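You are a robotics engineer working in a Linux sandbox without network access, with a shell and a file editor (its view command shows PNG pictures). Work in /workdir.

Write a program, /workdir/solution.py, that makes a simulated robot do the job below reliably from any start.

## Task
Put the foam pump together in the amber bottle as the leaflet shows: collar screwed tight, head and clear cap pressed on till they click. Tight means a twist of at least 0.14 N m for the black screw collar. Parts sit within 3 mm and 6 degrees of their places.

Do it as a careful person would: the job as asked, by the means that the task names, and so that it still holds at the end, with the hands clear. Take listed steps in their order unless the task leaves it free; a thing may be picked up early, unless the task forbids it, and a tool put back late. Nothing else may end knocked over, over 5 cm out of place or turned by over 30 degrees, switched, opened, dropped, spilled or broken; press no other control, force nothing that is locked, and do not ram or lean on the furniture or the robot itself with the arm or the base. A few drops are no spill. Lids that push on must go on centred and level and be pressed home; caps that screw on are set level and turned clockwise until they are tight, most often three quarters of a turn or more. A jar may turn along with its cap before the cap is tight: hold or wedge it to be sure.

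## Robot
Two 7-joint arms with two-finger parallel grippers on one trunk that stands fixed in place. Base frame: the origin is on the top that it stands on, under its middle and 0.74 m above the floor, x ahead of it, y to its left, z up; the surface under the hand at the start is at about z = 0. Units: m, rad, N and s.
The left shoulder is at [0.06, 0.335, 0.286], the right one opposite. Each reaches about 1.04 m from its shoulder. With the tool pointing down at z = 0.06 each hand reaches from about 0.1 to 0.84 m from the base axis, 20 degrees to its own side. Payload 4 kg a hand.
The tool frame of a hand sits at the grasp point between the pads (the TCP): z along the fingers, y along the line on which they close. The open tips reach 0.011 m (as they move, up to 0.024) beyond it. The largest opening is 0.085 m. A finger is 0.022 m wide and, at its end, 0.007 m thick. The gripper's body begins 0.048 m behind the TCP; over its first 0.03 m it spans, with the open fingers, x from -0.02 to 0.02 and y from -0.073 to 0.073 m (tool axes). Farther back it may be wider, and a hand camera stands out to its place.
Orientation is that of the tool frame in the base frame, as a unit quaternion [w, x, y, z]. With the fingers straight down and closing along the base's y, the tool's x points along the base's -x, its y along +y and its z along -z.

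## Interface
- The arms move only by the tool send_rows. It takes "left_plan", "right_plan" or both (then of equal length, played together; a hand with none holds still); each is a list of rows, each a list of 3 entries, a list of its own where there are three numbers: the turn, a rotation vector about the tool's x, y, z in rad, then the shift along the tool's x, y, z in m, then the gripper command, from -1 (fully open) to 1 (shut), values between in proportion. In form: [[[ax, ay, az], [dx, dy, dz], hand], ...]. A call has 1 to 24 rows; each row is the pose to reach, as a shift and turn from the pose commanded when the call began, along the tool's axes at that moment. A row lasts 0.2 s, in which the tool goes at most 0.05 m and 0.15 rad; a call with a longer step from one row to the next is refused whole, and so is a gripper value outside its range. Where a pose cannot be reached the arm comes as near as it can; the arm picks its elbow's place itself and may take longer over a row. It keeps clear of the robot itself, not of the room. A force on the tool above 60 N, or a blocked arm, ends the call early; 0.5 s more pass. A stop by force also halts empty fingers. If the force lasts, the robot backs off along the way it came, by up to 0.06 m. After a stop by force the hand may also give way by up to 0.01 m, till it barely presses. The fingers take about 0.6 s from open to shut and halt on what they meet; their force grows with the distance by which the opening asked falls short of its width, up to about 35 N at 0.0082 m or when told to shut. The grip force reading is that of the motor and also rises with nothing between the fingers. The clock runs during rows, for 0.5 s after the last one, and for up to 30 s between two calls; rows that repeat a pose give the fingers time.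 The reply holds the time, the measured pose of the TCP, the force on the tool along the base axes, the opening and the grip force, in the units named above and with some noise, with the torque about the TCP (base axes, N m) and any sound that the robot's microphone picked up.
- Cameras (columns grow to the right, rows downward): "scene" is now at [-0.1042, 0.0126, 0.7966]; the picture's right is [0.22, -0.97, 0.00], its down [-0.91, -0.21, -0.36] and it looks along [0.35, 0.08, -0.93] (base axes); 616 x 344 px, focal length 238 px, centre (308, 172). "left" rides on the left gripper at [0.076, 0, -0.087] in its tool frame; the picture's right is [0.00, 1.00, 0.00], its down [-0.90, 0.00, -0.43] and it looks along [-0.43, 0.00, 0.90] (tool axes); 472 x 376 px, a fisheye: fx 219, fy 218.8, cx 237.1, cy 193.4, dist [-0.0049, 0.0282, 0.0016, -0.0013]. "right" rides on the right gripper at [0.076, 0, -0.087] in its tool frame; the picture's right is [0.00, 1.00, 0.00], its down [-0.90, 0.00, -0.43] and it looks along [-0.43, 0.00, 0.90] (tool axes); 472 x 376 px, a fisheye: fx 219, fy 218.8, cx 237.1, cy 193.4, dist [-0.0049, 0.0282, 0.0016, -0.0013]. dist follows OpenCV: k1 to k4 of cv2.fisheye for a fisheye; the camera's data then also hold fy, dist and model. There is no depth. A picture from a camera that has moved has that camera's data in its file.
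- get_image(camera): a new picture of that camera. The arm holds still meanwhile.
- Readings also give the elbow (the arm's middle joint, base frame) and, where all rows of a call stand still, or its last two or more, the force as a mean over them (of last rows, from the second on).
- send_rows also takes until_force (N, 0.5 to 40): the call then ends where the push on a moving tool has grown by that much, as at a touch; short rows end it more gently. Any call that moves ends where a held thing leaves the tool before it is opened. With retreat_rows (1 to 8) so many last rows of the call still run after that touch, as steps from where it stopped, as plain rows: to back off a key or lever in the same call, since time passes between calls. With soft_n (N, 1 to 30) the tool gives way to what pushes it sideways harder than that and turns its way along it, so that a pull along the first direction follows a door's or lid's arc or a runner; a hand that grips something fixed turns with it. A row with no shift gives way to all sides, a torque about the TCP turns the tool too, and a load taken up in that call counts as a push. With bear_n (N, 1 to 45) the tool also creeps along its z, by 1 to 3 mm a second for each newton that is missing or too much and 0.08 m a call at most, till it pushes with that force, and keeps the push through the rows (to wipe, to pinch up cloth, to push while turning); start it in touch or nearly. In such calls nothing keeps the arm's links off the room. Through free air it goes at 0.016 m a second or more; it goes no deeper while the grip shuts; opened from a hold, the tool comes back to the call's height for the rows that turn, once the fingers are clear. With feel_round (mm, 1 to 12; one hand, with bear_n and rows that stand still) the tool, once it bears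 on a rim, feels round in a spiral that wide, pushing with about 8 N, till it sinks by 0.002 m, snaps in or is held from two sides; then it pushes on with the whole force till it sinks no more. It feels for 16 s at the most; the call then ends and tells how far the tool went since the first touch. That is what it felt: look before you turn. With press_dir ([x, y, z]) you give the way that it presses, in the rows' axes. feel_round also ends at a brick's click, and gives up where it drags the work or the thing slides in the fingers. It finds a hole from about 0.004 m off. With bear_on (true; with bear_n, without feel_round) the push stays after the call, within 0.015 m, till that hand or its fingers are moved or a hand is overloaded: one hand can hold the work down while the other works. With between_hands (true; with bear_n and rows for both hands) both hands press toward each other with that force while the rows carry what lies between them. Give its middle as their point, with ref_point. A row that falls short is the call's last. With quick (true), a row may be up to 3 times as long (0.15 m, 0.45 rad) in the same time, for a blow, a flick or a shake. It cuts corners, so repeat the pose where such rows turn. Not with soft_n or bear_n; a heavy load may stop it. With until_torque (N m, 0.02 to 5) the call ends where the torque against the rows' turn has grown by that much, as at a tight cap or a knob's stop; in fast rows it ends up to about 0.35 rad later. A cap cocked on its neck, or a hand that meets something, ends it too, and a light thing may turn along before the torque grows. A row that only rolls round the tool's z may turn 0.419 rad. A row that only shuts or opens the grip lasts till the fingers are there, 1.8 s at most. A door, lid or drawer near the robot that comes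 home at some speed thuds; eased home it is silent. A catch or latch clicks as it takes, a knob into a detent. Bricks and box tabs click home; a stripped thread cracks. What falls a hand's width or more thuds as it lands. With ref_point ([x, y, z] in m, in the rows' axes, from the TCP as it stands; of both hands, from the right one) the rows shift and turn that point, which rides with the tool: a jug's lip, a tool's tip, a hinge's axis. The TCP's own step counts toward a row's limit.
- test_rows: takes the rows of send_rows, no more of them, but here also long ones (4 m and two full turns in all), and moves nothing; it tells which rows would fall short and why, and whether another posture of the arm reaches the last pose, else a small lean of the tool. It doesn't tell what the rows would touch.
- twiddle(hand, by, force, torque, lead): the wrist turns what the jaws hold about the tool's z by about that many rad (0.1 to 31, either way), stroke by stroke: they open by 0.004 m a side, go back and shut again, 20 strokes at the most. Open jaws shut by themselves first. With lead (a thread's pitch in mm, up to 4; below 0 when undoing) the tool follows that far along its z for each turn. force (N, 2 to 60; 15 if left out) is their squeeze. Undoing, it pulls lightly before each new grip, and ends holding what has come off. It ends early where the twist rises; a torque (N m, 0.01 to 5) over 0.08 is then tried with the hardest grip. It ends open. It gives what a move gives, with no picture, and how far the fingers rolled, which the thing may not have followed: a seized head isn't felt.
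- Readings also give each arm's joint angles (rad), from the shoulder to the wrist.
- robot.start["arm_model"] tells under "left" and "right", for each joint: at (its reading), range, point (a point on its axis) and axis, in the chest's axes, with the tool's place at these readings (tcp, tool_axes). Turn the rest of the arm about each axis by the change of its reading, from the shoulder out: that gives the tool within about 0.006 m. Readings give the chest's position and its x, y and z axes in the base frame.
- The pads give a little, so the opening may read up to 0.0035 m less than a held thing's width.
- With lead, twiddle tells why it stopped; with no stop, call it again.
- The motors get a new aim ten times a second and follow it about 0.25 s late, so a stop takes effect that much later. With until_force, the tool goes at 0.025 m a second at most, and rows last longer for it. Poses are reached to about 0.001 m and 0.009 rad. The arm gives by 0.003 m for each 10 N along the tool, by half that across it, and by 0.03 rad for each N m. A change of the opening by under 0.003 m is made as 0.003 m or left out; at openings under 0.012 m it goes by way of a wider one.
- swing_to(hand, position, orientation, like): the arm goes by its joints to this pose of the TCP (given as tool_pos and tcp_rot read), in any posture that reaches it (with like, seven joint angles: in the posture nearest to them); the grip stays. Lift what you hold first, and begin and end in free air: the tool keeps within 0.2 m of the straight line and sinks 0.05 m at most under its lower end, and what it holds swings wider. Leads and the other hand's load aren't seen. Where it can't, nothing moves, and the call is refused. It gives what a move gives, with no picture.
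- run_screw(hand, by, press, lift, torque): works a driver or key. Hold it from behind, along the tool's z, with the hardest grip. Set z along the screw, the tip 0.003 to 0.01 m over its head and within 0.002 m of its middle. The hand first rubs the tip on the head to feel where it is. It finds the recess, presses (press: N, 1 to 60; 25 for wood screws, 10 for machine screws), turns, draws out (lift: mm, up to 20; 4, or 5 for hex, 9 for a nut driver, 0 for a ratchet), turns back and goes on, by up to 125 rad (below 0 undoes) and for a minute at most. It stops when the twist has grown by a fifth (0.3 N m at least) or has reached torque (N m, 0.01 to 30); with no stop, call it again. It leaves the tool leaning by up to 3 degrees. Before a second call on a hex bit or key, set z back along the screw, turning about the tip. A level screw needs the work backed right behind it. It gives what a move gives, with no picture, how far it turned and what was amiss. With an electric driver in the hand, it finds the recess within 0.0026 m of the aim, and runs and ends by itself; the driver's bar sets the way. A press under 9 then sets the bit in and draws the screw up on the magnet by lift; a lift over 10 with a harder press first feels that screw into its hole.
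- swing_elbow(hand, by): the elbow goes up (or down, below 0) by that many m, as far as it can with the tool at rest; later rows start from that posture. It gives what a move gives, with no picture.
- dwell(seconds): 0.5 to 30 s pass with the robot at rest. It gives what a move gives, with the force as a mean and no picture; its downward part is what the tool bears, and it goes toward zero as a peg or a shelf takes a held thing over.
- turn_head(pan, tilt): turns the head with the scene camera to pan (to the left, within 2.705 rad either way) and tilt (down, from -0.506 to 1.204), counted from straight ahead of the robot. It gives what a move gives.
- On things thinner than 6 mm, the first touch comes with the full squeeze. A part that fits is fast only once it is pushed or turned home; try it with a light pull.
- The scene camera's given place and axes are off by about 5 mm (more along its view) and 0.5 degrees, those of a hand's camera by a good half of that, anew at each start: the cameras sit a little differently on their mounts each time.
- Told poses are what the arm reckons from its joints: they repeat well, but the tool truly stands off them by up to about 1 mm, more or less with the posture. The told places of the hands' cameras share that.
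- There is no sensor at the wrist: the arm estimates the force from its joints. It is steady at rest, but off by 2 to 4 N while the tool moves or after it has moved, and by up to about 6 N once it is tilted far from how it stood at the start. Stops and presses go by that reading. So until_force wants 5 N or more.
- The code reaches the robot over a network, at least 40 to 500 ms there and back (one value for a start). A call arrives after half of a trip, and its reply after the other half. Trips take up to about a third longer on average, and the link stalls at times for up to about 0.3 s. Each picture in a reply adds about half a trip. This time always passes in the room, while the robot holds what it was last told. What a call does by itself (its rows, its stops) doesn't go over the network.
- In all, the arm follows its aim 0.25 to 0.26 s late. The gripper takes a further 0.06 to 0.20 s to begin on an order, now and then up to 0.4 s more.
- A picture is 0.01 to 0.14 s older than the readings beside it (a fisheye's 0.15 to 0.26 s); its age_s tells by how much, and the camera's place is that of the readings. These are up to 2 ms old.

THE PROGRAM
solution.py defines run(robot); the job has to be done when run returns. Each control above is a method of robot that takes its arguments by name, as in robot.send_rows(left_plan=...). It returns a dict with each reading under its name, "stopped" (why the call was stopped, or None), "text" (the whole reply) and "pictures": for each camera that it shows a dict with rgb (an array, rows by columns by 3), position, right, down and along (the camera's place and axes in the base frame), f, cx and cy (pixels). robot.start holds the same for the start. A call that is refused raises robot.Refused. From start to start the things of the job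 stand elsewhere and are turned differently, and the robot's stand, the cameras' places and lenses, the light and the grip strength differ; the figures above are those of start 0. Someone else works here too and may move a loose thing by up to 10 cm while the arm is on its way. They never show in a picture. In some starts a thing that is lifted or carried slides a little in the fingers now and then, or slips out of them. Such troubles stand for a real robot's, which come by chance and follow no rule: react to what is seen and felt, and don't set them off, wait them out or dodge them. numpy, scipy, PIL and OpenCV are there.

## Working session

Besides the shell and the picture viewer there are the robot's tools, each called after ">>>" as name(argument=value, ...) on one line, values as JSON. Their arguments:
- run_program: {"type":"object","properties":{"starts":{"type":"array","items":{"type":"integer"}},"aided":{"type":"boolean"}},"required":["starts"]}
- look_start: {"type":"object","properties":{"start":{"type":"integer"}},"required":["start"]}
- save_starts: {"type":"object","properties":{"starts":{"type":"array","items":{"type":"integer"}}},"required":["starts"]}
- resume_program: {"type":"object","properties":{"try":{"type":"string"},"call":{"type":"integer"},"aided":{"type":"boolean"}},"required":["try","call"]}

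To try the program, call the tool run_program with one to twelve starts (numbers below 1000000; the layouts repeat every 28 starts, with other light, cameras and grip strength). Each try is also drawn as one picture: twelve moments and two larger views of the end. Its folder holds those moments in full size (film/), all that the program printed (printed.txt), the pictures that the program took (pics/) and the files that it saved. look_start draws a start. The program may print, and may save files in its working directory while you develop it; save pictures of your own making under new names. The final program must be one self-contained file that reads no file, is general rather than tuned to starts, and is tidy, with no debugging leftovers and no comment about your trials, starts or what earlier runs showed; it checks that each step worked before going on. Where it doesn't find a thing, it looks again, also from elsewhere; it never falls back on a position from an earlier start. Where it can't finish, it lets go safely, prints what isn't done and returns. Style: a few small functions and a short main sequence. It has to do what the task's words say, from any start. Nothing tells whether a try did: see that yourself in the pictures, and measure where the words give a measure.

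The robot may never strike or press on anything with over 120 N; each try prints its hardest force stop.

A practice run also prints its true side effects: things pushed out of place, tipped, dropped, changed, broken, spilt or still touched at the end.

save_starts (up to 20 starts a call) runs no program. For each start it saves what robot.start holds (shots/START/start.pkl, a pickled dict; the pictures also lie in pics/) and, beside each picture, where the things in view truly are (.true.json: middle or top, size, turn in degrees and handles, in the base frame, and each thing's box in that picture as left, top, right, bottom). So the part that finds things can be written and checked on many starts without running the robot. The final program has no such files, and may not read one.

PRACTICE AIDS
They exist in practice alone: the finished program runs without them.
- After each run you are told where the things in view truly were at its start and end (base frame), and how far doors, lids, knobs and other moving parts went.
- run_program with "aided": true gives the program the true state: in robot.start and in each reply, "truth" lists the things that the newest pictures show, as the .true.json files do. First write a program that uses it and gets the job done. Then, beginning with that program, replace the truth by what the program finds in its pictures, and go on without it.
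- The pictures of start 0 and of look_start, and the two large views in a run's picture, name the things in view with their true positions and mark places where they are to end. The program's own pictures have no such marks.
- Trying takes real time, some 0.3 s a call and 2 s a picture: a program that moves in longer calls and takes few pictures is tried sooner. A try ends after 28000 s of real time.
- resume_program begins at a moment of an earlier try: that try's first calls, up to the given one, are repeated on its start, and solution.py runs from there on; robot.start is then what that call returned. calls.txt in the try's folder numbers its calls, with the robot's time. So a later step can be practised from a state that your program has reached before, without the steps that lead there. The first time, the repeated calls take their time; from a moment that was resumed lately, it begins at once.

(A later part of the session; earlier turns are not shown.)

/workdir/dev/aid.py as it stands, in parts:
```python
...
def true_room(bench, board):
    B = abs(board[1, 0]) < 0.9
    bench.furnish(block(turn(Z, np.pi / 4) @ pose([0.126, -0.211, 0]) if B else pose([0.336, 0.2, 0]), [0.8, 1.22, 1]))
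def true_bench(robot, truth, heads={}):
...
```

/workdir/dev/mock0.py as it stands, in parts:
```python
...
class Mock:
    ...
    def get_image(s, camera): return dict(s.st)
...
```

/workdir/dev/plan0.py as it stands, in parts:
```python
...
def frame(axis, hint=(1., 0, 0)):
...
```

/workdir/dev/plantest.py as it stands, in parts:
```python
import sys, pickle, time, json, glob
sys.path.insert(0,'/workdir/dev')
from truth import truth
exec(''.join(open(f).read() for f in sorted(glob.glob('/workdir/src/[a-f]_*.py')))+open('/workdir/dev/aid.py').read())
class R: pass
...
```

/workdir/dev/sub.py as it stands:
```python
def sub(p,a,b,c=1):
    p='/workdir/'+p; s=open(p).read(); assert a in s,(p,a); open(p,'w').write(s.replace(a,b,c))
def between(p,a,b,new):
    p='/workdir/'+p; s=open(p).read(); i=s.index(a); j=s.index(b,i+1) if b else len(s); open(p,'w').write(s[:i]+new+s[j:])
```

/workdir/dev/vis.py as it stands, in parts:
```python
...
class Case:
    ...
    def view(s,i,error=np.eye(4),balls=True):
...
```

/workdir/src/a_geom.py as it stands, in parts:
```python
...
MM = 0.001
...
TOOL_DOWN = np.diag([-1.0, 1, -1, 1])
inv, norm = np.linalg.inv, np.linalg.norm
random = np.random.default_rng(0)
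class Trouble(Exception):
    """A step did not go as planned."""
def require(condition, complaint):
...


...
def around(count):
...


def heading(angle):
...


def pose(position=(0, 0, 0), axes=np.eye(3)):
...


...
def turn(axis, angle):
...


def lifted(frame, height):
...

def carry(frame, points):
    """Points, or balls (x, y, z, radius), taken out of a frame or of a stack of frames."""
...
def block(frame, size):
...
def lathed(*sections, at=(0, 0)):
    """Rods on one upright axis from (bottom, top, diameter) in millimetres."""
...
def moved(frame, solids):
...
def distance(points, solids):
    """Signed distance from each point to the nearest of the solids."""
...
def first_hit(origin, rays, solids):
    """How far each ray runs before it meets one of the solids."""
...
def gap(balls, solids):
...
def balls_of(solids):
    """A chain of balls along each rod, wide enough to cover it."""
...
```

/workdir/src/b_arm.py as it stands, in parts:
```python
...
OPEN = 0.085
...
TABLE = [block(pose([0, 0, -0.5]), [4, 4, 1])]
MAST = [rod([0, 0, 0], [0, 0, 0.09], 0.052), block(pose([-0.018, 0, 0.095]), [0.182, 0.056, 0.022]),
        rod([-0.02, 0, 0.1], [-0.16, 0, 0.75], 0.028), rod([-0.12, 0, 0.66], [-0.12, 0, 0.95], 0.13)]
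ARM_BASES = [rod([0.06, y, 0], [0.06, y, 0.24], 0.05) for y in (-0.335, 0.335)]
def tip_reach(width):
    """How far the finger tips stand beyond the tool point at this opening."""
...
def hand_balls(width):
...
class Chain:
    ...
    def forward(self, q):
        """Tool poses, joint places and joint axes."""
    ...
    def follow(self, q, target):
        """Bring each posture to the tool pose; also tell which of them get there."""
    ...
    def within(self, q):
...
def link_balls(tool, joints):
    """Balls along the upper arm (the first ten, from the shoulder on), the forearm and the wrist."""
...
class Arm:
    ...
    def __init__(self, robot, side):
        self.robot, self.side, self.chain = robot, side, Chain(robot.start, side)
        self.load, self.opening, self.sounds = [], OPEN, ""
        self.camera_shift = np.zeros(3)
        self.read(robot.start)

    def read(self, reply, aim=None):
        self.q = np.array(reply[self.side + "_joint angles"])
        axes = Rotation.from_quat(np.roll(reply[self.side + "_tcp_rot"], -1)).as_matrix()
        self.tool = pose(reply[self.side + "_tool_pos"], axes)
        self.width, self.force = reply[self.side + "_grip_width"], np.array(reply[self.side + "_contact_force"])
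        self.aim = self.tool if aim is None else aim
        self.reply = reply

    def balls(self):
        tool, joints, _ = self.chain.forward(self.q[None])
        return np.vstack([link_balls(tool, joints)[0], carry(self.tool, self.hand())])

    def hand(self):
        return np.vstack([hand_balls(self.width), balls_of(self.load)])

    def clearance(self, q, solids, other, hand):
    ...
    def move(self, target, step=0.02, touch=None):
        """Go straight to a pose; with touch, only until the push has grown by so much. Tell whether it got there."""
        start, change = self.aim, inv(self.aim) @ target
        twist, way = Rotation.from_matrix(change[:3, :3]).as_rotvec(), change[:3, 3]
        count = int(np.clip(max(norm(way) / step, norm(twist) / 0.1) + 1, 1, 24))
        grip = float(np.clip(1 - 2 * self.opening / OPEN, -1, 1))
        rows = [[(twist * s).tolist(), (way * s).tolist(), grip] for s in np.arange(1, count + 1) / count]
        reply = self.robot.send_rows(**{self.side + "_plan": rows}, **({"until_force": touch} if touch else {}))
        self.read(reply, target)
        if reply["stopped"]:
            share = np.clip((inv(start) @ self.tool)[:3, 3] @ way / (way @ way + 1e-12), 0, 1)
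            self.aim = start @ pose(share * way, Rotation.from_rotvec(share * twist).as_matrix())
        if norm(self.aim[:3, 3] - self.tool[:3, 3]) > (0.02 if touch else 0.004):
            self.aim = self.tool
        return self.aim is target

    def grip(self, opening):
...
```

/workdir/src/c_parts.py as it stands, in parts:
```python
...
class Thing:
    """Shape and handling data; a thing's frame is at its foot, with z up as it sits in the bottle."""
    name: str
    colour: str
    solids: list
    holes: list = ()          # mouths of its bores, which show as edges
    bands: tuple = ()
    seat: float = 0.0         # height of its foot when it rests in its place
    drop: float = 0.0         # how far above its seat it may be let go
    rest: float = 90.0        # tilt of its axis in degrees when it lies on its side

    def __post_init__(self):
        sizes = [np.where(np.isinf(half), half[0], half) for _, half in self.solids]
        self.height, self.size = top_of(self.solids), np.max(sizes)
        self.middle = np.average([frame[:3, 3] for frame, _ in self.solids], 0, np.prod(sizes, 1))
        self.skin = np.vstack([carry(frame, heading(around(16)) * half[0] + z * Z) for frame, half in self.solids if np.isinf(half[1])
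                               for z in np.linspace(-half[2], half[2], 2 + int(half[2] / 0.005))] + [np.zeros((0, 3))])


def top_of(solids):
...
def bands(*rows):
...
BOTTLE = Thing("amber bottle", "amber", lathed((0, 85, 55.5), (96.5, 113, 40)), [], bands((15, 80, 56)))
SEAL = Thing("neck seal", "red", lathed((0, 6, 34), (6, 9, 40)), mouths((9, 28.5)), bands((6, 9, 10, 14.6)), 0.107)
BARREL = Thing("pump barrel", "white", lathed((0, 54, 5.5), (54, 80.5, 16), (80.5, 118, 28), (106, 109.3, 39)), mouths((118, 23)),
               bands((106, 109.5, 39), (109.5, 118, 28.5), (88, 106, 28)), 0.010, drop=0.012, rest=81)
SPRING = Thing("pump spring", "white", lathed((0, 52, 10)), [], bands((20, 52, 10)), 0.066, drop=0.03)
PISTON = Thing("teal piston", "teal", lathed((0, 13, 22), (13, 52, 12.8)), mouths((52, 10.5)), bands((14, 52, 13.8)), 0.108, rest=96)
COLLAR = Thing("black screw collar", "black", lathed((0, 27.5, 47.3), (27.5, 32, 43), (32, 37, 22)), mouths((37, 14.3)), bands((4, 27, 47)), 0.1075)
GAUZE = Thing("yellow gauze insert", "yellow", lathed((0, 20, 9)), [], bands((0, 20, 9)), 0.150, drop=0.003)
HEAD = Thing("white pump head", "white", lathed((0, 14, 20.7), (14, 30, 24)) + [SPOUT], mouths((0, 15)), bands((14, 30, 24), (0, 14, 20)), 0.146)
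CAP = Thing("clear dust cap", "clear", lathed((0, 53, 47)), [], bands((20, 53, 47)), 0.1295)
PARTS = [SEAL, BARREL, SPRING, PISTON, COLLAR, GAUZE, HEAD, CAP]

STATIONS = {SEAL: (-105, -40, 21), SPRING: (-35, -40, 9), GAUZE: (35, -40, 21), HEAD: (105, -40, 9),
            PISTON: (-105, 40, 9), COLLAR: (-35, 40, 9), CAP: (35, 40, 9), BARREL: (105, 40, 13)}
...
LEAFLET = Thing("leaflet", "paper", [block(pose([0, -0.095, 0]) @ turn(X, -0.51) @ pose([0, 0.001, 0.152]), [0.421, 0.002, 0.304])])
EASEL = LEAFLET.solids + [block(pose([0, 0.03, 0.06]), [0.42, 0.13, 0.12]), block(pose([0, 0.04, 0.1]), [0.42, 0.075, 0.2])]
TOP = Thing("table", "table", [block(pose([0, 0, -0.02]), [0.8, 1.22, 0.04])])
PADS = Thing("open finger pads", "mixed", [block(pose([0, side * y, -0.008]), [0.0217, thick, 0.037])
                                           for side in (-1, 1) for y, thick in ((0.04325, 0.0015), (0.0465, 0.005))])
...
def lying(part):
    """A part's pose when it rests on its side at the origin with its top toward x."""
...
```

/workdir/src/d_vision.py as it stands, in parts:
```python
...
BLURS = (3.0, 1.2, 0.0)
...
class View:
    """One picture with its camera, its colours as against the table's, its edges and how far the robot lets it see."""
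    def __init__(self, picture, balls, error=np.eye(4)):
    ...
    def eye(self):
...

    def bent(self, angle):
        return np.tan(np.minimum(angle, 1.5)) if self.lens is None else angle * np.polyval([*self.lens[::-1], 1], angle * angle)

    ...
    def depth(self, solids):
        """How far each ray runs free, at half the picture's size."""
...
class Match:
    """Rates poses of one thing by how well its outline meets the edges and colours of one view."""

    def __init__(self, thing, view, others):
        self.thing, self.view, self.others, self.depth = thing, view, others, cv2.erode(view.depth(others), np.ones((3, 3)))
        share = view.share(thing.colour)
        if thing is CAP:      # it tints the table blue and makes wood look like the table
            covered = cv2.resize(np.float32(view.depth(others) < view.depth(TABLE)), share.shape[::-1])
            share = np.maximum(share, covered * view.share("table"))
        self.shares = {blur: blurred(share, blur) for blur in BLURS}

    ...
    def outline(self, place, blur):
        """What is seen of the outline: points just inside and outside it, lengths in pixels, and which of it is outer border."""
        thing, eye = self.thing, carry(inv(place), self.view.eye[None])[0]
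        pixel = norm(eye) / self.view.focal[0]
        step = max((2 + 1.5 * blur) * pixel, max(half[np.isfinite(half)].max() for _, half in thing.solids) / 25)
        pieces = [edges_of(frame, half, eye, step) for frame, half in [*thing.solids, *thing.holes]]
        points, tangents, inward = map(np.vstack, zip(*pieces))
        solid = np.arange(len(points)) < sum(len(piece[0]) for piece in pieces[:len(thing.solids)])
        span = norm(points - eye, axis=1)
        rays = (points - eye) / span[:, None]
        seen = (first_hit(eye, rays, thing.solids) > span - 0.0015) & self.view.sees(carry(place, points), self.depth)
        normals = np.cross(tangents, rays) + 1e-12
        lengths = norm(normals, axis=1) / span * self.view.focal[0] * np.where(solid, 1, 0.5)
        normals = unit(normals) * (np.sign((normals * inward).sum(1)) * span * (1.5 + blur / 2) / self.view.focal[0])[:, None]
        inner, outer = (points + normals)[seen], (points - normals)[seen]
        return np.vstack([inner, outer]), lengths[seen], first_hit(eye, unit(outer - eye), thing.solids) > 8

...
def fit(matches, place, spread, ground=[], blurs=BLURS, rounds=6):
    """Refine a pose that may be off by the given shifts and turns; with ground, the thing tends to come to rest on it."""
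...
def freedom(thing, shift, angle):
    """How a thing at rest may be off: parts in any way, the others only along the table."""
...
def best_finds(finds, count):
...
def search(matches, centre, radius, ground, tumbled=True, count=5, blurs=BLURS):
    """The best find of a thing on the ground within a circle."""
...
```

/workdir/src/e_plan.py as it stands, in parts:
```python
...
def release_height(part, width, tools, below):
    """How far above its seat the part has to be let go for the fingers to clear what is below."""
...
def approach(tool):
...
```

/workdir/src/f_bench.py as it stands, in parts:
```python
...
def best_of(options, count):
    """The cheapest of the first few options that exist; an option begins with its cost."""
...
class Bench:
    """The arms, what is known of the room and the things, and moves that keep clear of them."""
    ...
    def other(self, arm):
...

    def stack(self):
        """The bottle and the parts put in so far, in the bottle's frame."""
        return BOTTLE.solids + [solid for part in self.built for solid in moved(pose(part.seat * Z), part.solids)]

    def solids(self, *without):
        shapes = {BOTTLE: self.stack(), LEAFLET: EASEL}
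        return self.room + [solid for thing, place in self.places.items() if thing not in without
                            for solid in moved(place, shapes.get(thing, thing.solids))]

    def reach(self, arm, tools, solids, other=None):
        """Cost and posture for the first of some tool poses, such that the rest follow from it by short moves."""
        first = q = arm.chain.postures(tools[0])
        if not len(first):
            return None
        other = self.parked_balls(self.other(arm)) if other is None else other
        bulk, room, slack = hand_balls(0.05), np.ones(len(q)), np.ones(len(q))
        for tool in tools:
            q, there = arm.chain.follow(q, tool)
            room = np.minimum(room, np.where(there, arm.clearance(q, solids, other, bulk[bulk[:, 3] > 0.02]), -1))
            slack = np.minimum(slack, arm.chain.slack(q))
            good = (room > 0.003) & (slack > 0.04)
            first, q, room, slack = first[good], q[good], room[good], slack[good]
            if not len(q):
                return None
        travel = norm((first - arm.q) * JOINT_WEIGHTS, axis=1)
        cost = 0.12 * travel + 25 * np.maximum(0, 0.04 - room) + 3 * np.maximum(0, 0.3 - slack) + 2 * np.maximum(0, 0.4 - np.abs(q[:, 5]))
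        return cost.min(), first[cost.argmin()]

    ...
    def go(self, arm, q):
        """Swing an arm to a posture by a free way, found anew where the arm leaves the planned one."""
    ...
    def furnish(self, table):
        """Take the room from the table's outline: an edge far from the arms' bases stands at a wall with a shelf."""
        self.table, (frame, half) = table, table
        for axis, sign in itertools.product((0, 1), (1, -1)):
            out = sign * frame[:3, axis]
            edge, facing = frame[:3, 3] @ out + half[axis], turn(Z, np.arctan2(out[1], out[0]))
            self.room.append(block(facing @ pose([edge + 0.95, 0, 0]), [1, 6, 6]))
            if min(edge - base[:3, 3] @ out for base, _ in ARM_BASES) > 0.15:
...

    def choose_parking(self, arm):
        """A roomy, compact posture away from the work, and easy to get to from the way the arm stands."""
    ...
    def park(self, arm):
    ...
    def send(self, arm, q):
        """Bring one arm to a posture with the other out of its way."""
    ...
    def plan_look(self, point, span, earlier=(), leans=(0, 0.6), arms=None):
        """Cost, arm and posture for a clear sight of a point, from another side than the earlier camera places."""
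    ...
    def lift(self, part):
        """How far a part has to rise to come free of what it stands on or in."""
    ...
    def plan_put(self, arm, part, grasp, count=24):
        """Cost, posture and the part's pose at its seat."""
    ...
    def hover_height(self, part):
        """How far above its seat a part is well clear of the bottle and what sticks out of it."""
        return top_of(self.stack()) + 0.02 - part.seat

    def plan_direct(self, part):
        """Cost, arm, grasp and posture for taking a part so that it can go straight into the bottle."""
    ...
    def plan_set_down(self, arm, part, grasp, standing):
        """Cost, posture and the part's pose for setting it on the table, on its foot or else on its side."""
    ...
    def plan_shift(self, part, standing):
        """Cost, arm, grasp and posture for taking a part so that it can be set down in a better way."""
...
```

```bash
cd /workdir; cat > dev/t2.py <<'E'
import sys; sys.path.insert(0,'dev')
from sub import *
A='src/b_arm.py'
sub(A,'''        self.load, self.opening, self.sounds = [], OPEN, ""
        self.camera_shift = np.zeros(3)
''','''        self.part, self.grasp, self.opening, self.clicks = None, None, OPEN, 0
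''')
sub(A,'''        self.reply = reply

    def balls(self):
        tool, joints, _ = self.chain.forward(self.q[None])
        return np.vstack([link_balls(tool, joints)[0], carry(self.tool, self.hand())])

    def hand(self):
        return np.vstack([hand_balls(self.width), balls_of(self.load)])
''','''        self.reply, self.clicks = reply, self.clicks + ("snap" in str(reply.get("heard")))

    def holding(self):
        return self.width > self.opening + 0.0012

    def balls(self, loaded=True):
        tool, joints, _ = self.chain.forward(self.q[None])
        return np.vstack([link_balls(tool, joints)[0], carry(self.tool, self.hand(loaded))])

    def hand(self, loaded=True):
        load = moved(inv(self.grasp.tool), self.part.solids) if self.part and loaded else []
        return np.vstack([hand_balls(self.width), balls_of(load)])
''')
sub(A,'''        if norm(self.aim[:3, 3] - self.tool[:3, 3]) > (0.02 if touch else 0.004):''','''        if norm(self.aim[:3, 3] - self.tool[:3, 3]) > (0.03 if touch else 0.008):''')
C='src/c_parts.py'
sub(C,'''    drop: float = 0.0 ''','''    proud: float = 0.0        # how far above its seat it stands before it is screwed or pressed home
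    drop: float = 0.0 ''')
sub(C,'bands((4, 27, 47)), 0.1075)','bands((4, 27, 47)), 0.101, proud=0.0065)')
sub(C,'bands((14, 30, 24), (0, 14, 20)), 0.146)','bands((14, 30, 24), (0, 14, 20.5)), 0.146, proud=0.005)')
sub(C,'bands((20, 53, 47)), 0.1295)','bands((20, 53, 47)), 0.1295, proud=0.001)')
sub(C,'0.066, drop=0.03)','0.066, drop=0.022)')
sub(C,'bands((14, 52, 13.8))','bands((14, 52, 13.5))')
sub(C,'PARTS = [','SHOULDER = lathed((85, 96.5, 50))\nPARTS = [')
V='src/d_vision.py'
sub(V,'''    def __init__(self, thing, view, others):
        self.thing, self.view, self.others, self.depth = thing, view, others, cv2.erode(view.depth(others), np.ones((3, 3)))
''','''    def __init__(self, thing, view, others, close=[]):
        """The other solids hide it roughly; close ones, which it may stand in, hide it exactly."""
        self.thing, self.view, self.others, self.close = thing, view, others, close
        self.depth = cv2.erode(view.depth(others), np.ones((3, 3)))
''')
sub(V,'seen = (first_hit(eye, rays, thing.solids) > span - 0.0015) &','seen = first_hit(eye, rays, thing.solids + moved(inv(place), self.close)) > span - 0.0015\n        seen &=')
B='src/f_bench.py'
between(B,'    def stack(self):','    def reach(','''    def stack(self):
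        """The bottle and the parts put in so far, in the bottle's frame."""
        return BOTTLE.solids + SHOULDER + [solid for part in self.built for solid in moved(pose(part.seat * Z), part.solids)]

    def things(self, *without):
        shapes = {BOTTLE: self.stack(), LEAFLET: EASEL}
        return [solid for thing, place in self.places.items() if thing not in without for solid in moved(place, shapes.get(thing, thing.solids))]

    def solids(self, *without):
        return self.room + self.things(*without)

''')
sub(B,'''        self.table, (frame, half) = table, table
''','''        self.table, (frame, half) = block(table, [0.8, 1.22, 1]), (table, TOP.solids[0][1])
''')
sub(B,'''        return top_of(self.stack()) + 0.02 - part.seat''','''        return top_of(self.stack()) + 0.025 - part.seat''')
open('/workdir/'+B,'a').write('''
    def plan_above(self, arm, height, other=None, count=12):
        """Cost, arm, posture and tool pose for working straight down on the bottle's axis."""
        solids = self.solids(BOTTLE)

        def option(yaw):
            tool = lifted(self.places[BOTTLE], height) @ turn(Z, yaw) @ TOOL_DOWN
            found = self.reach(arm, lifted(tool, np.array([0.04, -0.01])), solids, other)
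            return found and (found[0], arm, found[1], tool)
        return best_of(map(option, around(12)[np.arange(12) * 5 % 12]), count)

    def plan_hold(self, height):
        """Cost, arm, posture and tool pose for holding the bottle from the side so that the other arm can work above it."""
        solids = self.solids(BOTTLE, COLLAR)

        def option(arm, yaw, tilt):
            tool = lifted(self.places[BOTTLE], 0.036) @ turn(Z, yaw) @ turn(Y, tilt) @ TOOL_DOWN @ pose([0, 0, -0.006])
            way = np.array([approach(tool), tool])
            found = gap(carry(way, hand_balls(OPEN)), solids + MAST + ARM_BASES).min() > 0.004 and self.reach(arm, way, solids)
            return found and (found[0] + 3 * (1.4 - tilt), arm, found[1], tool)

        def shared(cost, arm, q, tool):
            tools, joints, _ = arm.chain.forward(arm.chain.follow(q[None], tool)[0])
            above = self.plan_above(self.other(arm), height, link_balls(tools, joints)[0], 4)
            return above and (cost + above[0], arm, q, tool)
        options = filter(None, itertools.starmap(option, itertools.product(self.arms, around(36), (1.4, 1.25))))
        return best_of(itertools.starmap(shared, sorted(options, key=lambda option: option[0])), 6)
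''')
sub('dev/aid.py',"bench.furnish(block(turn(Z, np.pi / 4) @ pose([0.126, -0.211, 0]) if B else pose([0.336, 0.2, 0]), [0.8, 1.22, 1]))","bench.furnish(turn(Z, np.pi / 4) @ pose([0.126, -0.211, 0]) if B else pose([0.336, 0.2, 0]))")
E
python3 dev/t2.py; cat dev/plantest.py; cat dev/truth.py
```

```text
import sys, pickle, time, json, glob
sys.path.insert(0,'/workdir/dev')
from truth import truth
exec(''.join(open(f).read() for f in sorted(glob.glob('/workdir/src/[a-f]_*.py')))+open('/workdir/dev/aid.py').read())
class R: pass
def mk(n, heads={}):
    r=R(); r.start=pickle.load(open(f'/workdir/shots/{n}/start.pkl','rb'))
    return true_bench(r, truth(n).values(), heads)
def desc(p, part, bench):
    if not p: return 'NONE'
    c,arm,g,q=p; T=bench.places[part]@g.tool
    return '%s c%.1f g%.1f tilt%4.0f vert%3.0f h%3.0f op%2.0f'%(arm.side[0],c,g.cost,np.degrees(np.arctan2(-g.tool[2,0],-g.tool[2,2])),np.degrees(np.arccos(-T[2,2])),1000*(g.tool@[0,0,tip_reach(g.width)-.01,1])[2],1000*(g.opening-g.width)/2)
if __name__=='__main__':
  for n in map(int,sys.argv[1:]):
    t0=time.time(); b=mk(n)
    print('start',n,[ (np.round(a.chain.forward(b.parking[a][None])[0][0,:3,3],2), np.round(a.clearance(a.q[None],b.solids(),b.other(a).balls(),a.hand()),3)) for a in b.arms], round(time.time()-t0,1))
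    for a in b.arms:
        t0=time.time(); so,ot,h=b.solids(),b.other(a).balls(),a.hand()
        path=route(a.chain,a.q,b.parking[a],lambda q:a.clearance(q,so,ot,h),0.025); print('  park',a.side,path and len(path),round(time.time()-t0,1))
        a.q=b.parking[a]; a.tool=a.chain.forward(a.q[None])[0][0]
    for part in PARTS:
        if part in b.places:
            t0=time.time(); p=b.plan_direct(part); s=desc(p,part,b)
            if not p: s+=' | stand '+desc(b.plan_shift(part,True),part,b)+' | lie '+desc(b.plan_shift(part,False),part,b)
            print('  %-20s'%part.name,s,round(time.time()-t0,1)); del b.places[part]
        b.built.append(part)
import json, numpy as np
def truth(n):
    tr = {}
    for c in ('scene','left','right'):
        for t in json.load(open(f'/workdir/shots/{n}/pics/000_{c}.true.json'))['things']: tr.setdefault(t['name'], t)
    return tr
```

```bash
cd /workdir; cat > dev/t2.py <<'E'
import sys; sys.path.insert(0,'dev')
from sub import *
sub('src/b_arm.py','> (0.03 if touch else 0.008):','> 0.0035 + norm(self.force) / 1500:')
E
python3 dev/t2.py
cat > src/g_watch.py <<'E'


# ---------------------------------------------------------------- keeping track of the things

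CONVINCING = {TOP: 0.3, LEAFLET: 0.3, BOARD: 0.08, BOTTLE: 0.08, HEAD: 0.06, SPRING: 0.03}


def convincing(thing, find):
    return find.quality > CONVINCING.get(thing, 0.1)


def middle_of(thing, place):
    return carry(place, thing.middle[None])[0]


def calibrate(arm, picture):
    """Find how the hand's camera sits on its mount from where it sees the open fingers."""
    view = View(picture, np.zeros((0, 4))).within(arm.tool)
    pads = fit([Match(PADS, view, [])], np.eye(4), [0.003, 0.003, 0.003, 0, 0, 0.004], blurs=(BLURS[0], *BLURS))
    arm.camera_error = inv(view.frame) @ inv(pads.place) @ view.frame


def picture_of(bench, camera):
    return bench.robot.get_image(camera=camera)["pictures"][camera]


def view_of(bench, picture, arm=None, loaded=True):
    return View(picture, np.vstack([own.balls(loaded) for own in bench.arms]), arm.camera_error if arm else np.eye(4))


def glance(bench, arm):
    return view_of(bench, picture_of(bench, arm.side), arm)


def look(bench, point, span, count, views=(), leans=(0, 0.6)):
    """Views of a point from several sides, added to those at hand; an arm that holds something does the looking itself."""
    views = list(views)
    for _ in range(count):
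        plan = bench.plan_look(point, span, [view.eye for view in views], leans, [arm for arm in bench.arms if arm.part])
        if plan:
            bench.send(*plan[1:])
            views.append(glance(bench, plan[1]))
    return views


def matches_of(bench, thing, views):
    """The thing as it would show among the others, where it is not in the bottle."""
    others = MAST[:3] + ARM_BASES + bench.things(thing, *PARTS * (thing is LEAFLET))
    return [Match(thing, view, others) for view in views]


def ground_of(bench):
    return moved(bench.table[0], TOP.solids) + (moved(bench.places[BOARD], BOARD.solids) if BOARD in bench.places else [])


def station_of(bench, part):
    return bench.places[BOARD] @ pose(MM * np.array(STATIONS[part]))


def scan_room(bench):
    """Find the table, the leaflet, the board and roughly the bottle with the head's camera, and with more views where it takes them."""
    views = [view_of(bench, bench.robot.start["pictures"][arm.side], arm) for arm in bench.arms]
    places, others = {}, MAST[:3] + ARM_BASES
    for pans, tilt in (((-0.9, 0.9, 0), 1.2), ((-1.6, -0.45, 0.45), 1.0), ((-1.2, 1.3, 0), 0.8)):
        for pan in pans:
            bench.robot.turn_head(pan=pan, tilt=tilt)
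            views.insert(0, view_of(bench, picture_of(bench, "scene")))
        for thing in (thing for thing in (TOP, LEAFLET, BOARD, BOTTLE) if thing not in places):
            matches = [Match(thing, view, others) for view in (views if thing is LEAFLET else views[:-2])]
            ground = moved(places[TOP], TOP.solids) if TOP in places else TABLE
            find = search(matches, 0.2 * X, 0.8, ground, count=2 if thing is TOP else 5, blurs=BLURS[:2])
            if convincing(thing, find):
                places[thing] = find.place
                others = others + moved(find.place, {TOP: [], LEAFLET: EASEL}.get(thing, thing.solids))
        if len(places) == 4:
            bench.furnish(places.pop(TOP))
            bench.places = places
            return
    raise Trouble("the table, the leaflet, the board and the bottle are not all in sight")


def spot_board(bench, views, shift=0.003):
    """Refit the board, either way round, and seek it anew if it is not where it was; the parts on its stations go with it."""
    matches, last = matches_of(bench, BOARD, views), bench.places[BOARD]
    find = fit(matches, last, freedom(BOARD, shift, 3 * shift), blurs=(BLURS[0], *BLURS))
    if shift > 0.005 or not convincing(BOARD, find) and find.length > 300:
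        start = find if convincing(BOARD, find) else search(matches, last[:3, 3], 0.15, TABLE)
        find = best_finds([fit(matches, start.place @ turn(Z, yaw), freedom(BOARD, 0.004, 0.01)) for yaw in (0, np.pi)], 1)[0]
    if convincing(BOARD, find) and find.length > 300:
        riders = [part for part in PARTS if part in bench.places and np.allclose(bench.places[part], station_of(bench, part), atol=MM)]
        bench.places[BOARD] = find.place
        bench.places.update({part: station_of(bench, part) for part in riders})


def spot(bench, thing, views, centre, radius):
    """Seek the bottle or a part in these views, on its station and on the ground within a circle; tell whether it is there."""
    matches = matches_of(bench, thing, views)
    finds = [search(matches, centre, radius, ground_of(bench), count=3)]
    if thing in PARTS:
        finds.append(fit(matches, station_of(bench, thing), freedom(BOARD, 0.5 * MM, 0), blurs=BLURS[2:], rounds=2))
    find = best_finds(finds, 1)[0]
    if convincing(thing, find):
        bench.places[thing] = find.place
    return convincing(thing, find)


def survey(bench):
    """Find the board, the bottle and the parts from above, keeping clear of where they may stand."""
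    board = bench.places[BOARD]
    bench.places.update({BARREL: station_of(bench, BARREL), SPRING: board @ turn(Z, np.pi) @ inv(board) @ station_of(bench, BARREL) @ pose(0.066 * Z)})
    bench.room.append(block(board, [0.6, 0.4, 0.14]))
    views = [view for x in (0.15, 0, -0.15) for view in look(bench, (board @ [x, 0, 0.03, 1])[:3], 0.27, 2)]
    del bench.room[-1], bench.places[BARREL], bench.places[SPRING]
    spot_board(bench, views, 0.008)
    for thing in (BOTTLE, SEAL, GAUZE, COLLAR, PISTON, BARREL, HEAD, CAP, SPRING):
        spot(bench, thing, views, board[:3, 3], 0.35)


def locate(bench, thing):
    """Find the bottle or a part where it was last seen, else from farther off all over the table."""
    centre = middle_of(thing, bench.places[thing] if thing in bench.places else station_of(bench, thing)) * [1, 1, 0]
    views = look(bench, centre + (0.07 if thing is BOTTLE else 0.03) * Z, 0.2, 2)
    spot_board(bench, views)
    if spot(bench, thing, views, centre, 0.13):
        return
    for step in (0.1, 0.25):
        for point in centre + step * heading(around(4) + random.uniform(0, 2)):
            wide = look(bench, point, 0.3, 2 * (distance(point, [bench.table]) < 0))
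            if wide and spot(bench, thing, wide, point, 0.2):
                centre = middle_of(thing, bench.places[thing])
                if spot(bench, thing, look(bench, centre, 0.2, 2), centre, 0.03):
                    return
    raise Trouble(f"the {thing.name} is nowhere to be seen")


def assembly(bench):
    """The bottle with what is in it, as one thing."""
    frames = [(pose(part.seat * Z), part) for part in bench.built if part is not SPRING]
    return Thing("pump", "amber" if len(frames) < 3 else "mixed", BOTTLE.solids + [solid for frame, part in frames for solid in moved(frame, part.solids)],
                 [hole for frame, part in frames[-1:] for hole in moved(frame, part.holes)])


def confirm(bench, thing, views):
    """Correct the place of a thing along the ground from fresh views, as far as they show it; it must not have gone."""
    place = bench.places[thing]
    matches = [Match(assembly(bench) if thing is BOTTLE else thing, view, MAST[:3] + ARM_BASES + bench.things(thing)) for view in views]
    find = fit(matches, place, [0.0015, 0.0015, 0, 0, 0, 0.03 * (abs(place[2, 2]) < 0.9)], blurs=BLURS[1:])
    if find.length > 60 and thing is not SPRING:
        require(convincing(thing, find), f"the {thing.name} is no longer where it was")
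        bench.places[thing] = find.place


def check_hold(bench, arm, picture):
    """Correct how the part sits between the fingers from the hand's picture."""
    matches = [Match(arm.part, view_of(bench, picture, arm, loaded=False).within(arm.tool), [])]
    firm = fit(matches, inv(arm.grasp.tool), [MM, 0.3 * MM, 0, 0, 0.01, 0], blurs=BLURS[1:])
    slid = best_finds([fit(matches, firm.place, [0.004, 0, 0.004, 0, 0.12, 0], blurs=(BLURS[1], *BLURS[1:])) for _ in range(3)], 1)[0]
    find = slid if slid.quality > firm.quality + 0.05 else firm
    if convincing(arm.part, find):
        arm.grasp.tool = inv(find.place)


def seated(bench, part, views, proud):
    """Whether the views show the part in the bottle, at most so far above its seat; if it shows there at all, its place is kept."""
    guess = bench.places.pop(part)
    confirm(bench, BOTTLE, views)
    others, close = MAST[:3] + ARM_BASES + bench.things(BOTTLE), moved(bench.places[BOTTLE], bench.stack())
    matches = [Match(part, view, others, close) for view in views]
    finds = [fit(matches, guess, [MM, MM, 0.002, 0.02, 0.02, 0.05], blurs=BLURS[1:])]
    if finds[0].quality < 0.15:
        finds += [fit(matches, lifted(guess, rise), [0.003, 0.003, 0.004, 0.15, 0.15, 0.1], blurs=(BLURS[1], *BLURS[1:])) for rise in np.arange(0, 0.03, 0.004)]
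    find = best_finds(finds, 1)[0]
    bench.places[part] = find.place if convincing(part, find) else guess
    top = (inv(bench.places[BOTTLE]) @ find.place @ [0, 0, part.height, 1])[:3] - (part.seat + part.height) * Z
    return convincing(part, find) and norm(top[:2]) < 0.004 and -0.003 < top[2] < proud + 0.003 and find.place[2, 2] > 0.98
E
cat > src/h_task.py <<'E'


# ---------------------------------------------------------------- handling the parts

TOUCH = 6.0
SQUEEZE = 0.003
PECKS = np.vstack([np.zeros(3), 1.3 * MM * heading(around(6)), 2.6 * MM * heading(around(12))])


def pick(bench, part, arm, grasp, q):
    """Take a part and lift it free."""
    arm.grip(grasp.opening)
    bench.send(arm, q)
    confirm(bench, part, [glance(bench, arm)])
    tool = bench.places[part] @ grasp.tool
    arm.move(approach(tool))
    if arm.move(tool, 0.004, TOUCH) or norm(arm.tool[:3, 3] - tool[:3, 3]) < 0.002:
        arm.grip(grasp.width - SQUEEZE - MM * (part is SEAL))
    if not (arm.holding() and arm.width < grasp.width + 0.003):
        arm.grip(grasp.opening)
        arm.move(approach(tool))
        raise Trouble("the fingers did not get hold of it")
    arm.move(lifted(arm.aim, bench.lift(part)), 0.008)
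    arm.part, arm.grasp = part, grasp


def let_go(bench, arm):
    """Open the fingers and draw them back along themselves."""
    part, arm.part = arm.part, None
    bench.places[part] = arm.tool @ inv(arm.grasp.tool)
    arm.grip(arm.grasp.opening)
    arm.move(arm.aim @ pose(-0.045 * Z), 0.008)


def set_down(bench, arm, stances=(True, False)):
    """Put what the arm holds on a free place on the table, standing if it can, else lying."""
    plan = next(filter(None, (bench.plan_set_down(arm, arm.part, arm.grasp, standing) for standing in stances)), None)
    require(plan, "there is no way to set it down")
    bench.send(arm, plan[1])
    arm.move(lifted(plan[2] @ arm.grasp.tool, -MM), 0.003, TOUCH)
    let_go(bench, arm)


def fetch(bench, part):
    """The arm that holds the part so that it can go in; a part that lies awkwardly is first set down in a better way."""
    for _ in range(3):
        locate(bench, part)
        plan = bench.plan_direct(part)
        if plan:
            pick(bench, part, *plan[1:])
            return plan[1]
        plan, standing = next(((plan, standing) for standing in (True, False) for plan in [bench.plan_shift(part, standing)] if plan), (None, None))
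        require(plan, "neither hand can get at it")
        pick(bench, part, *plan[1:])
        set_down(bench, plan[1], [standing])
    raise Trouble("it keeps lying awkwardly")


def feel_in(arm, tool, push):
    """Lower the held part till the tool is at this pose; where it is stopped short, lift it a little and try beside."""
    centre, least, peck, height = np.zeros(3), np.inf, 0, arm.aim[2, 3] - tool[2, 3]
    while peck < len(PECKS):
        aim = pose(centre + PECKS[peck]) @ tool
        arm.move(lifted(aim, height))
        arm.move(lifted(aim, -0.002), 0.003, push)
        short = arm.tool[2, 3] - tool[2, 3]
        if not arm.holding() or short < 0.0025:
            return arm.holding()
        if short < least - 0.002:
            centre, least, peck = centre + PECKS[peck], short, 0
        peck, height = peck + 1, short + 0.002
        arm.move(lifted(aim, height))
    return False


def put(bench, arm):
    """Carry the held part over the bottle, feel it into its place and let go."""
    part, plan = arm.part, bench.plan_put(arm, arm.part, arm.grasp)
    require(plan, "the hand can't bring it to the bottle")
    bench.send(arm, plan[1])
    require(arm.holding(), "it slipped out of the fingers")
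    picture = picture_of(bench, arm.side)
    check_hold(bench, arm, picture)
    confirm(bench, BOTTLE, [view_of(bench, picture, arm)])
    seat = lifted(bench.places[BOTTLE], part.seat) @ turn(Z, turn_toward(bench.places[BOTTLE], arm.aim @ inv(arm.grasp.tool)))
    above = release_height(part, arm.grasp.width, arm.grasp.tool, bench.stack())
    require(above < np.inf, "it has slid too far in the fingers")
    hover = lifted(seat @ arm.grasp.tool, bench.hover_height(part))
    arm.move(hover)
    if not feel_in(arm, lifted(seat @ arm.grasp.tool, part.proud + above), 12 if part is HEAD else TOUCH):
        arm.move(pose(arm.aim[:3, 3] * [1, 1, 0] + hover[2, 3] * Z, hover[:3, :3]), 0.008)
        raise Trouble("it does not go in" if arm.holding() else "it slipped out of the fingers")
    let_go(bench, arm)
    bench.places[part] = lifted(seat, part.proud)


def turn_toward(frame, other):
    """The turn about its z that brings a frame nearest to another."""
    axes = frame[:3, :3].T @ other[:3, :3]
    return np.arctan2(axes[1, 0] - axes[0, 1], axes[0, 0] + axes[1, 1])


def inspect(bench, part, proud=0.0):
    """Whether the part sits in its place, as seen from two sides or, in doubt, from two more."""
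    point, views = bench.places[BOTTLE][:3, 3] + (part.seat + part.height - 0.02) * Z, []
    for _ in range(2):
        views = look(bench, point, 0.18, 2, views, (0.4, 0.9))
        if seated(bench, part, views, proud):
            return True
    return False


def screw_tight(bench):
    """Hold the bottle with one hand and turn the collar with the other until it resists."""
    height = COLLAR.seat + COLLAR.proud + 0.009 + tip_reach(0.047)
    plan = bench.plan_hold(height)
    require(plan, "neither hand can hold the bottle")
    _, holder, q, tool = plan
    turner, last = bench.other(holder), bench.places[BOTTLE]
    holder.grip(OPEN)
    bench.send(holder, q)
    del bench.places[COLLAR]
    bench.built.append(COLLAR)
    try:
        confirm(bench, BOTTLE, [glance(bench, holder)])
        tool = bench.places[BOTTLE] @ inv(last) @ tool
        holder.move(approach(tool))
        require(holder.move(tool, 0.004, TOUCH), "the hand met something on its way to the bottle")
        holder.grip(0.047)
        require(0.052 < holder.width < 0.06, "the fingers missed the bottle")
        twist_collar(bench, turner, bench.plan_above(turner, height, holder.balls()))
    finally:
        bench.places[COLLAR] = lifted(bench.places[BOTTLE], bench.built.pop().seat)
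        holder.grip(OPEN)
        holder.move(approach(tool), 0.008)


def twist_collar(bench, arm, plan):
    require(plan, "the hand can't get above the collar")
    last = bench.places[BOTTLE]
    arm.grip(0.07)
    bench.go(arm, plan[2])
    confirm(bench, BOTTLE, [glance(bench, arm)])
    tool = bench.places[BOTTLE] @ inv(last) @ plan[3]
    arm.move(lifted(tool, 0.04))
    try:
        require(arm.move(tool, 0.004, TOUCH), "the hand met something on its way to the collar")
        for _ in range(3):
            arm.read(bench.robot.twiddle(hand=arm.side, by=20, force=20, torque=0.3, lead=3))
            print(arm.reply["text"])
            if arm.reply["stopped"]:
                break
    finally:
        arm.grip(0.07)
        arm.move(lifted(arm.aim, 0.05), 0.008)


def press_home(bench, part):
    """Press on the top of a part with the closed fingers until it clicks."""
    plan = best_of((bench.plan_above(arm, part.seat + part.height + tip_reach(0)) for arm in bench.arms), 2)
    require(plan, "neither hand can get above it")
    _, arm, q, tool = plan
    last = bench.places[BOTTLE]
    arm.grip(0)
    bench.send(arm, q)
    for push in (25, 40):
        arm.move(lifted(tool, 0.012))
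        arm.move(lifted(tool, -0.03), 0.0015, push)
        if bench.clicks() > (part is CAP):
            break
    rest = arm.tool[2, 3] - tool[2, 3]
    arm.move(lifted(tool, 0.04))
    require(abs(rest) < 0.004, "it does not go home")


def recover(bench):
    """Take stock after a trouble: forget a part that is no longer held and find the bottle again."""
    for arm in bench.arms:
        if arm.part and not arm.holding():
            bench.places[arm.part], arm.part = pose(arm.tool[:3, 3] * [1, 1, 0]), None
    locate(bench, BOTTLE)


def add(bench, part):
    """Get one part into its place and make it fast, starting over where a step fails."""
    placed = False
    for attempt in range(8):
        try:
            if attempt:
                recover(bench)
            if not placed:
                arm = next((arm for arm in bench.arms if arm.part), None) or fetch(bench, part)
                bench.places.pop(part, None)
                put(bench, arm)
            placed = part is SPRING or inspect(bench, part, part.proud + 0.002 * (part is HEAD))
            require(placed, "it is not in its place")
            if part.proud:
                screw_tight(bench) if part is COLLAR else press_home(bench, part)
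                bench.places[part] = lifted(bench.places[part], part.seat - bench.places[part][2, 3])
                require(inspect(bench, part), "it is not home")
            del bench.places[part]
            bench.built.append(part)
            return
        except Trouble as trouble:
            print(f"{part.name}: {trouble}")
    raise Trouble(f"gave up on the {part.name}")


def withdraw(bench):
    """Let go of everything and take both hands away."""
    for arm in bench.arms:
        with suppress(Trouble):
            if arm.part:
                set_down(bench, arm)
        with suppress(Trouble):
            if arm in bench.parking:
                bench.park(arm)


def run(robot):
    bench = Bench(robot)
    try:
        for arm in bench.arms:
            calibrate(arm, robot.start["pictures"][arm.side])
        scan_room(bench)
        for arm in bench.arms:
            bench.choose_parking(arm)
        survey(bench)
        for part in PARTS:
            add(bench, part)
    except Trouble as trouble:
        print(trouble)
    withdraw(bench)
    missing = [part.name for part in PARTS if part not in bench.built]
    print("Not done: " + ", ".join(missing) if missing else "The pump is put together.")
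E
cat > dev/t2.py <<'E'
import sys; sys.path.insert(0,'dev')
from sub import *
sub('src/d_vision.py','''    def bent(self, angle):''','''    def within(self, frame):
        """This view with its camera counted from another frame."""
        self.frame = inv(frame) @ self.frame
        return self

    def bent(self, angle):''')
sub('src/f_bench.py','''    def stack(self):''','''    def clicks(self):
        return sum(arm.clicks for arm in self.arms)

    def stack(self):''')
E
python3 dev/t2.py
```

```text
(no output)
```

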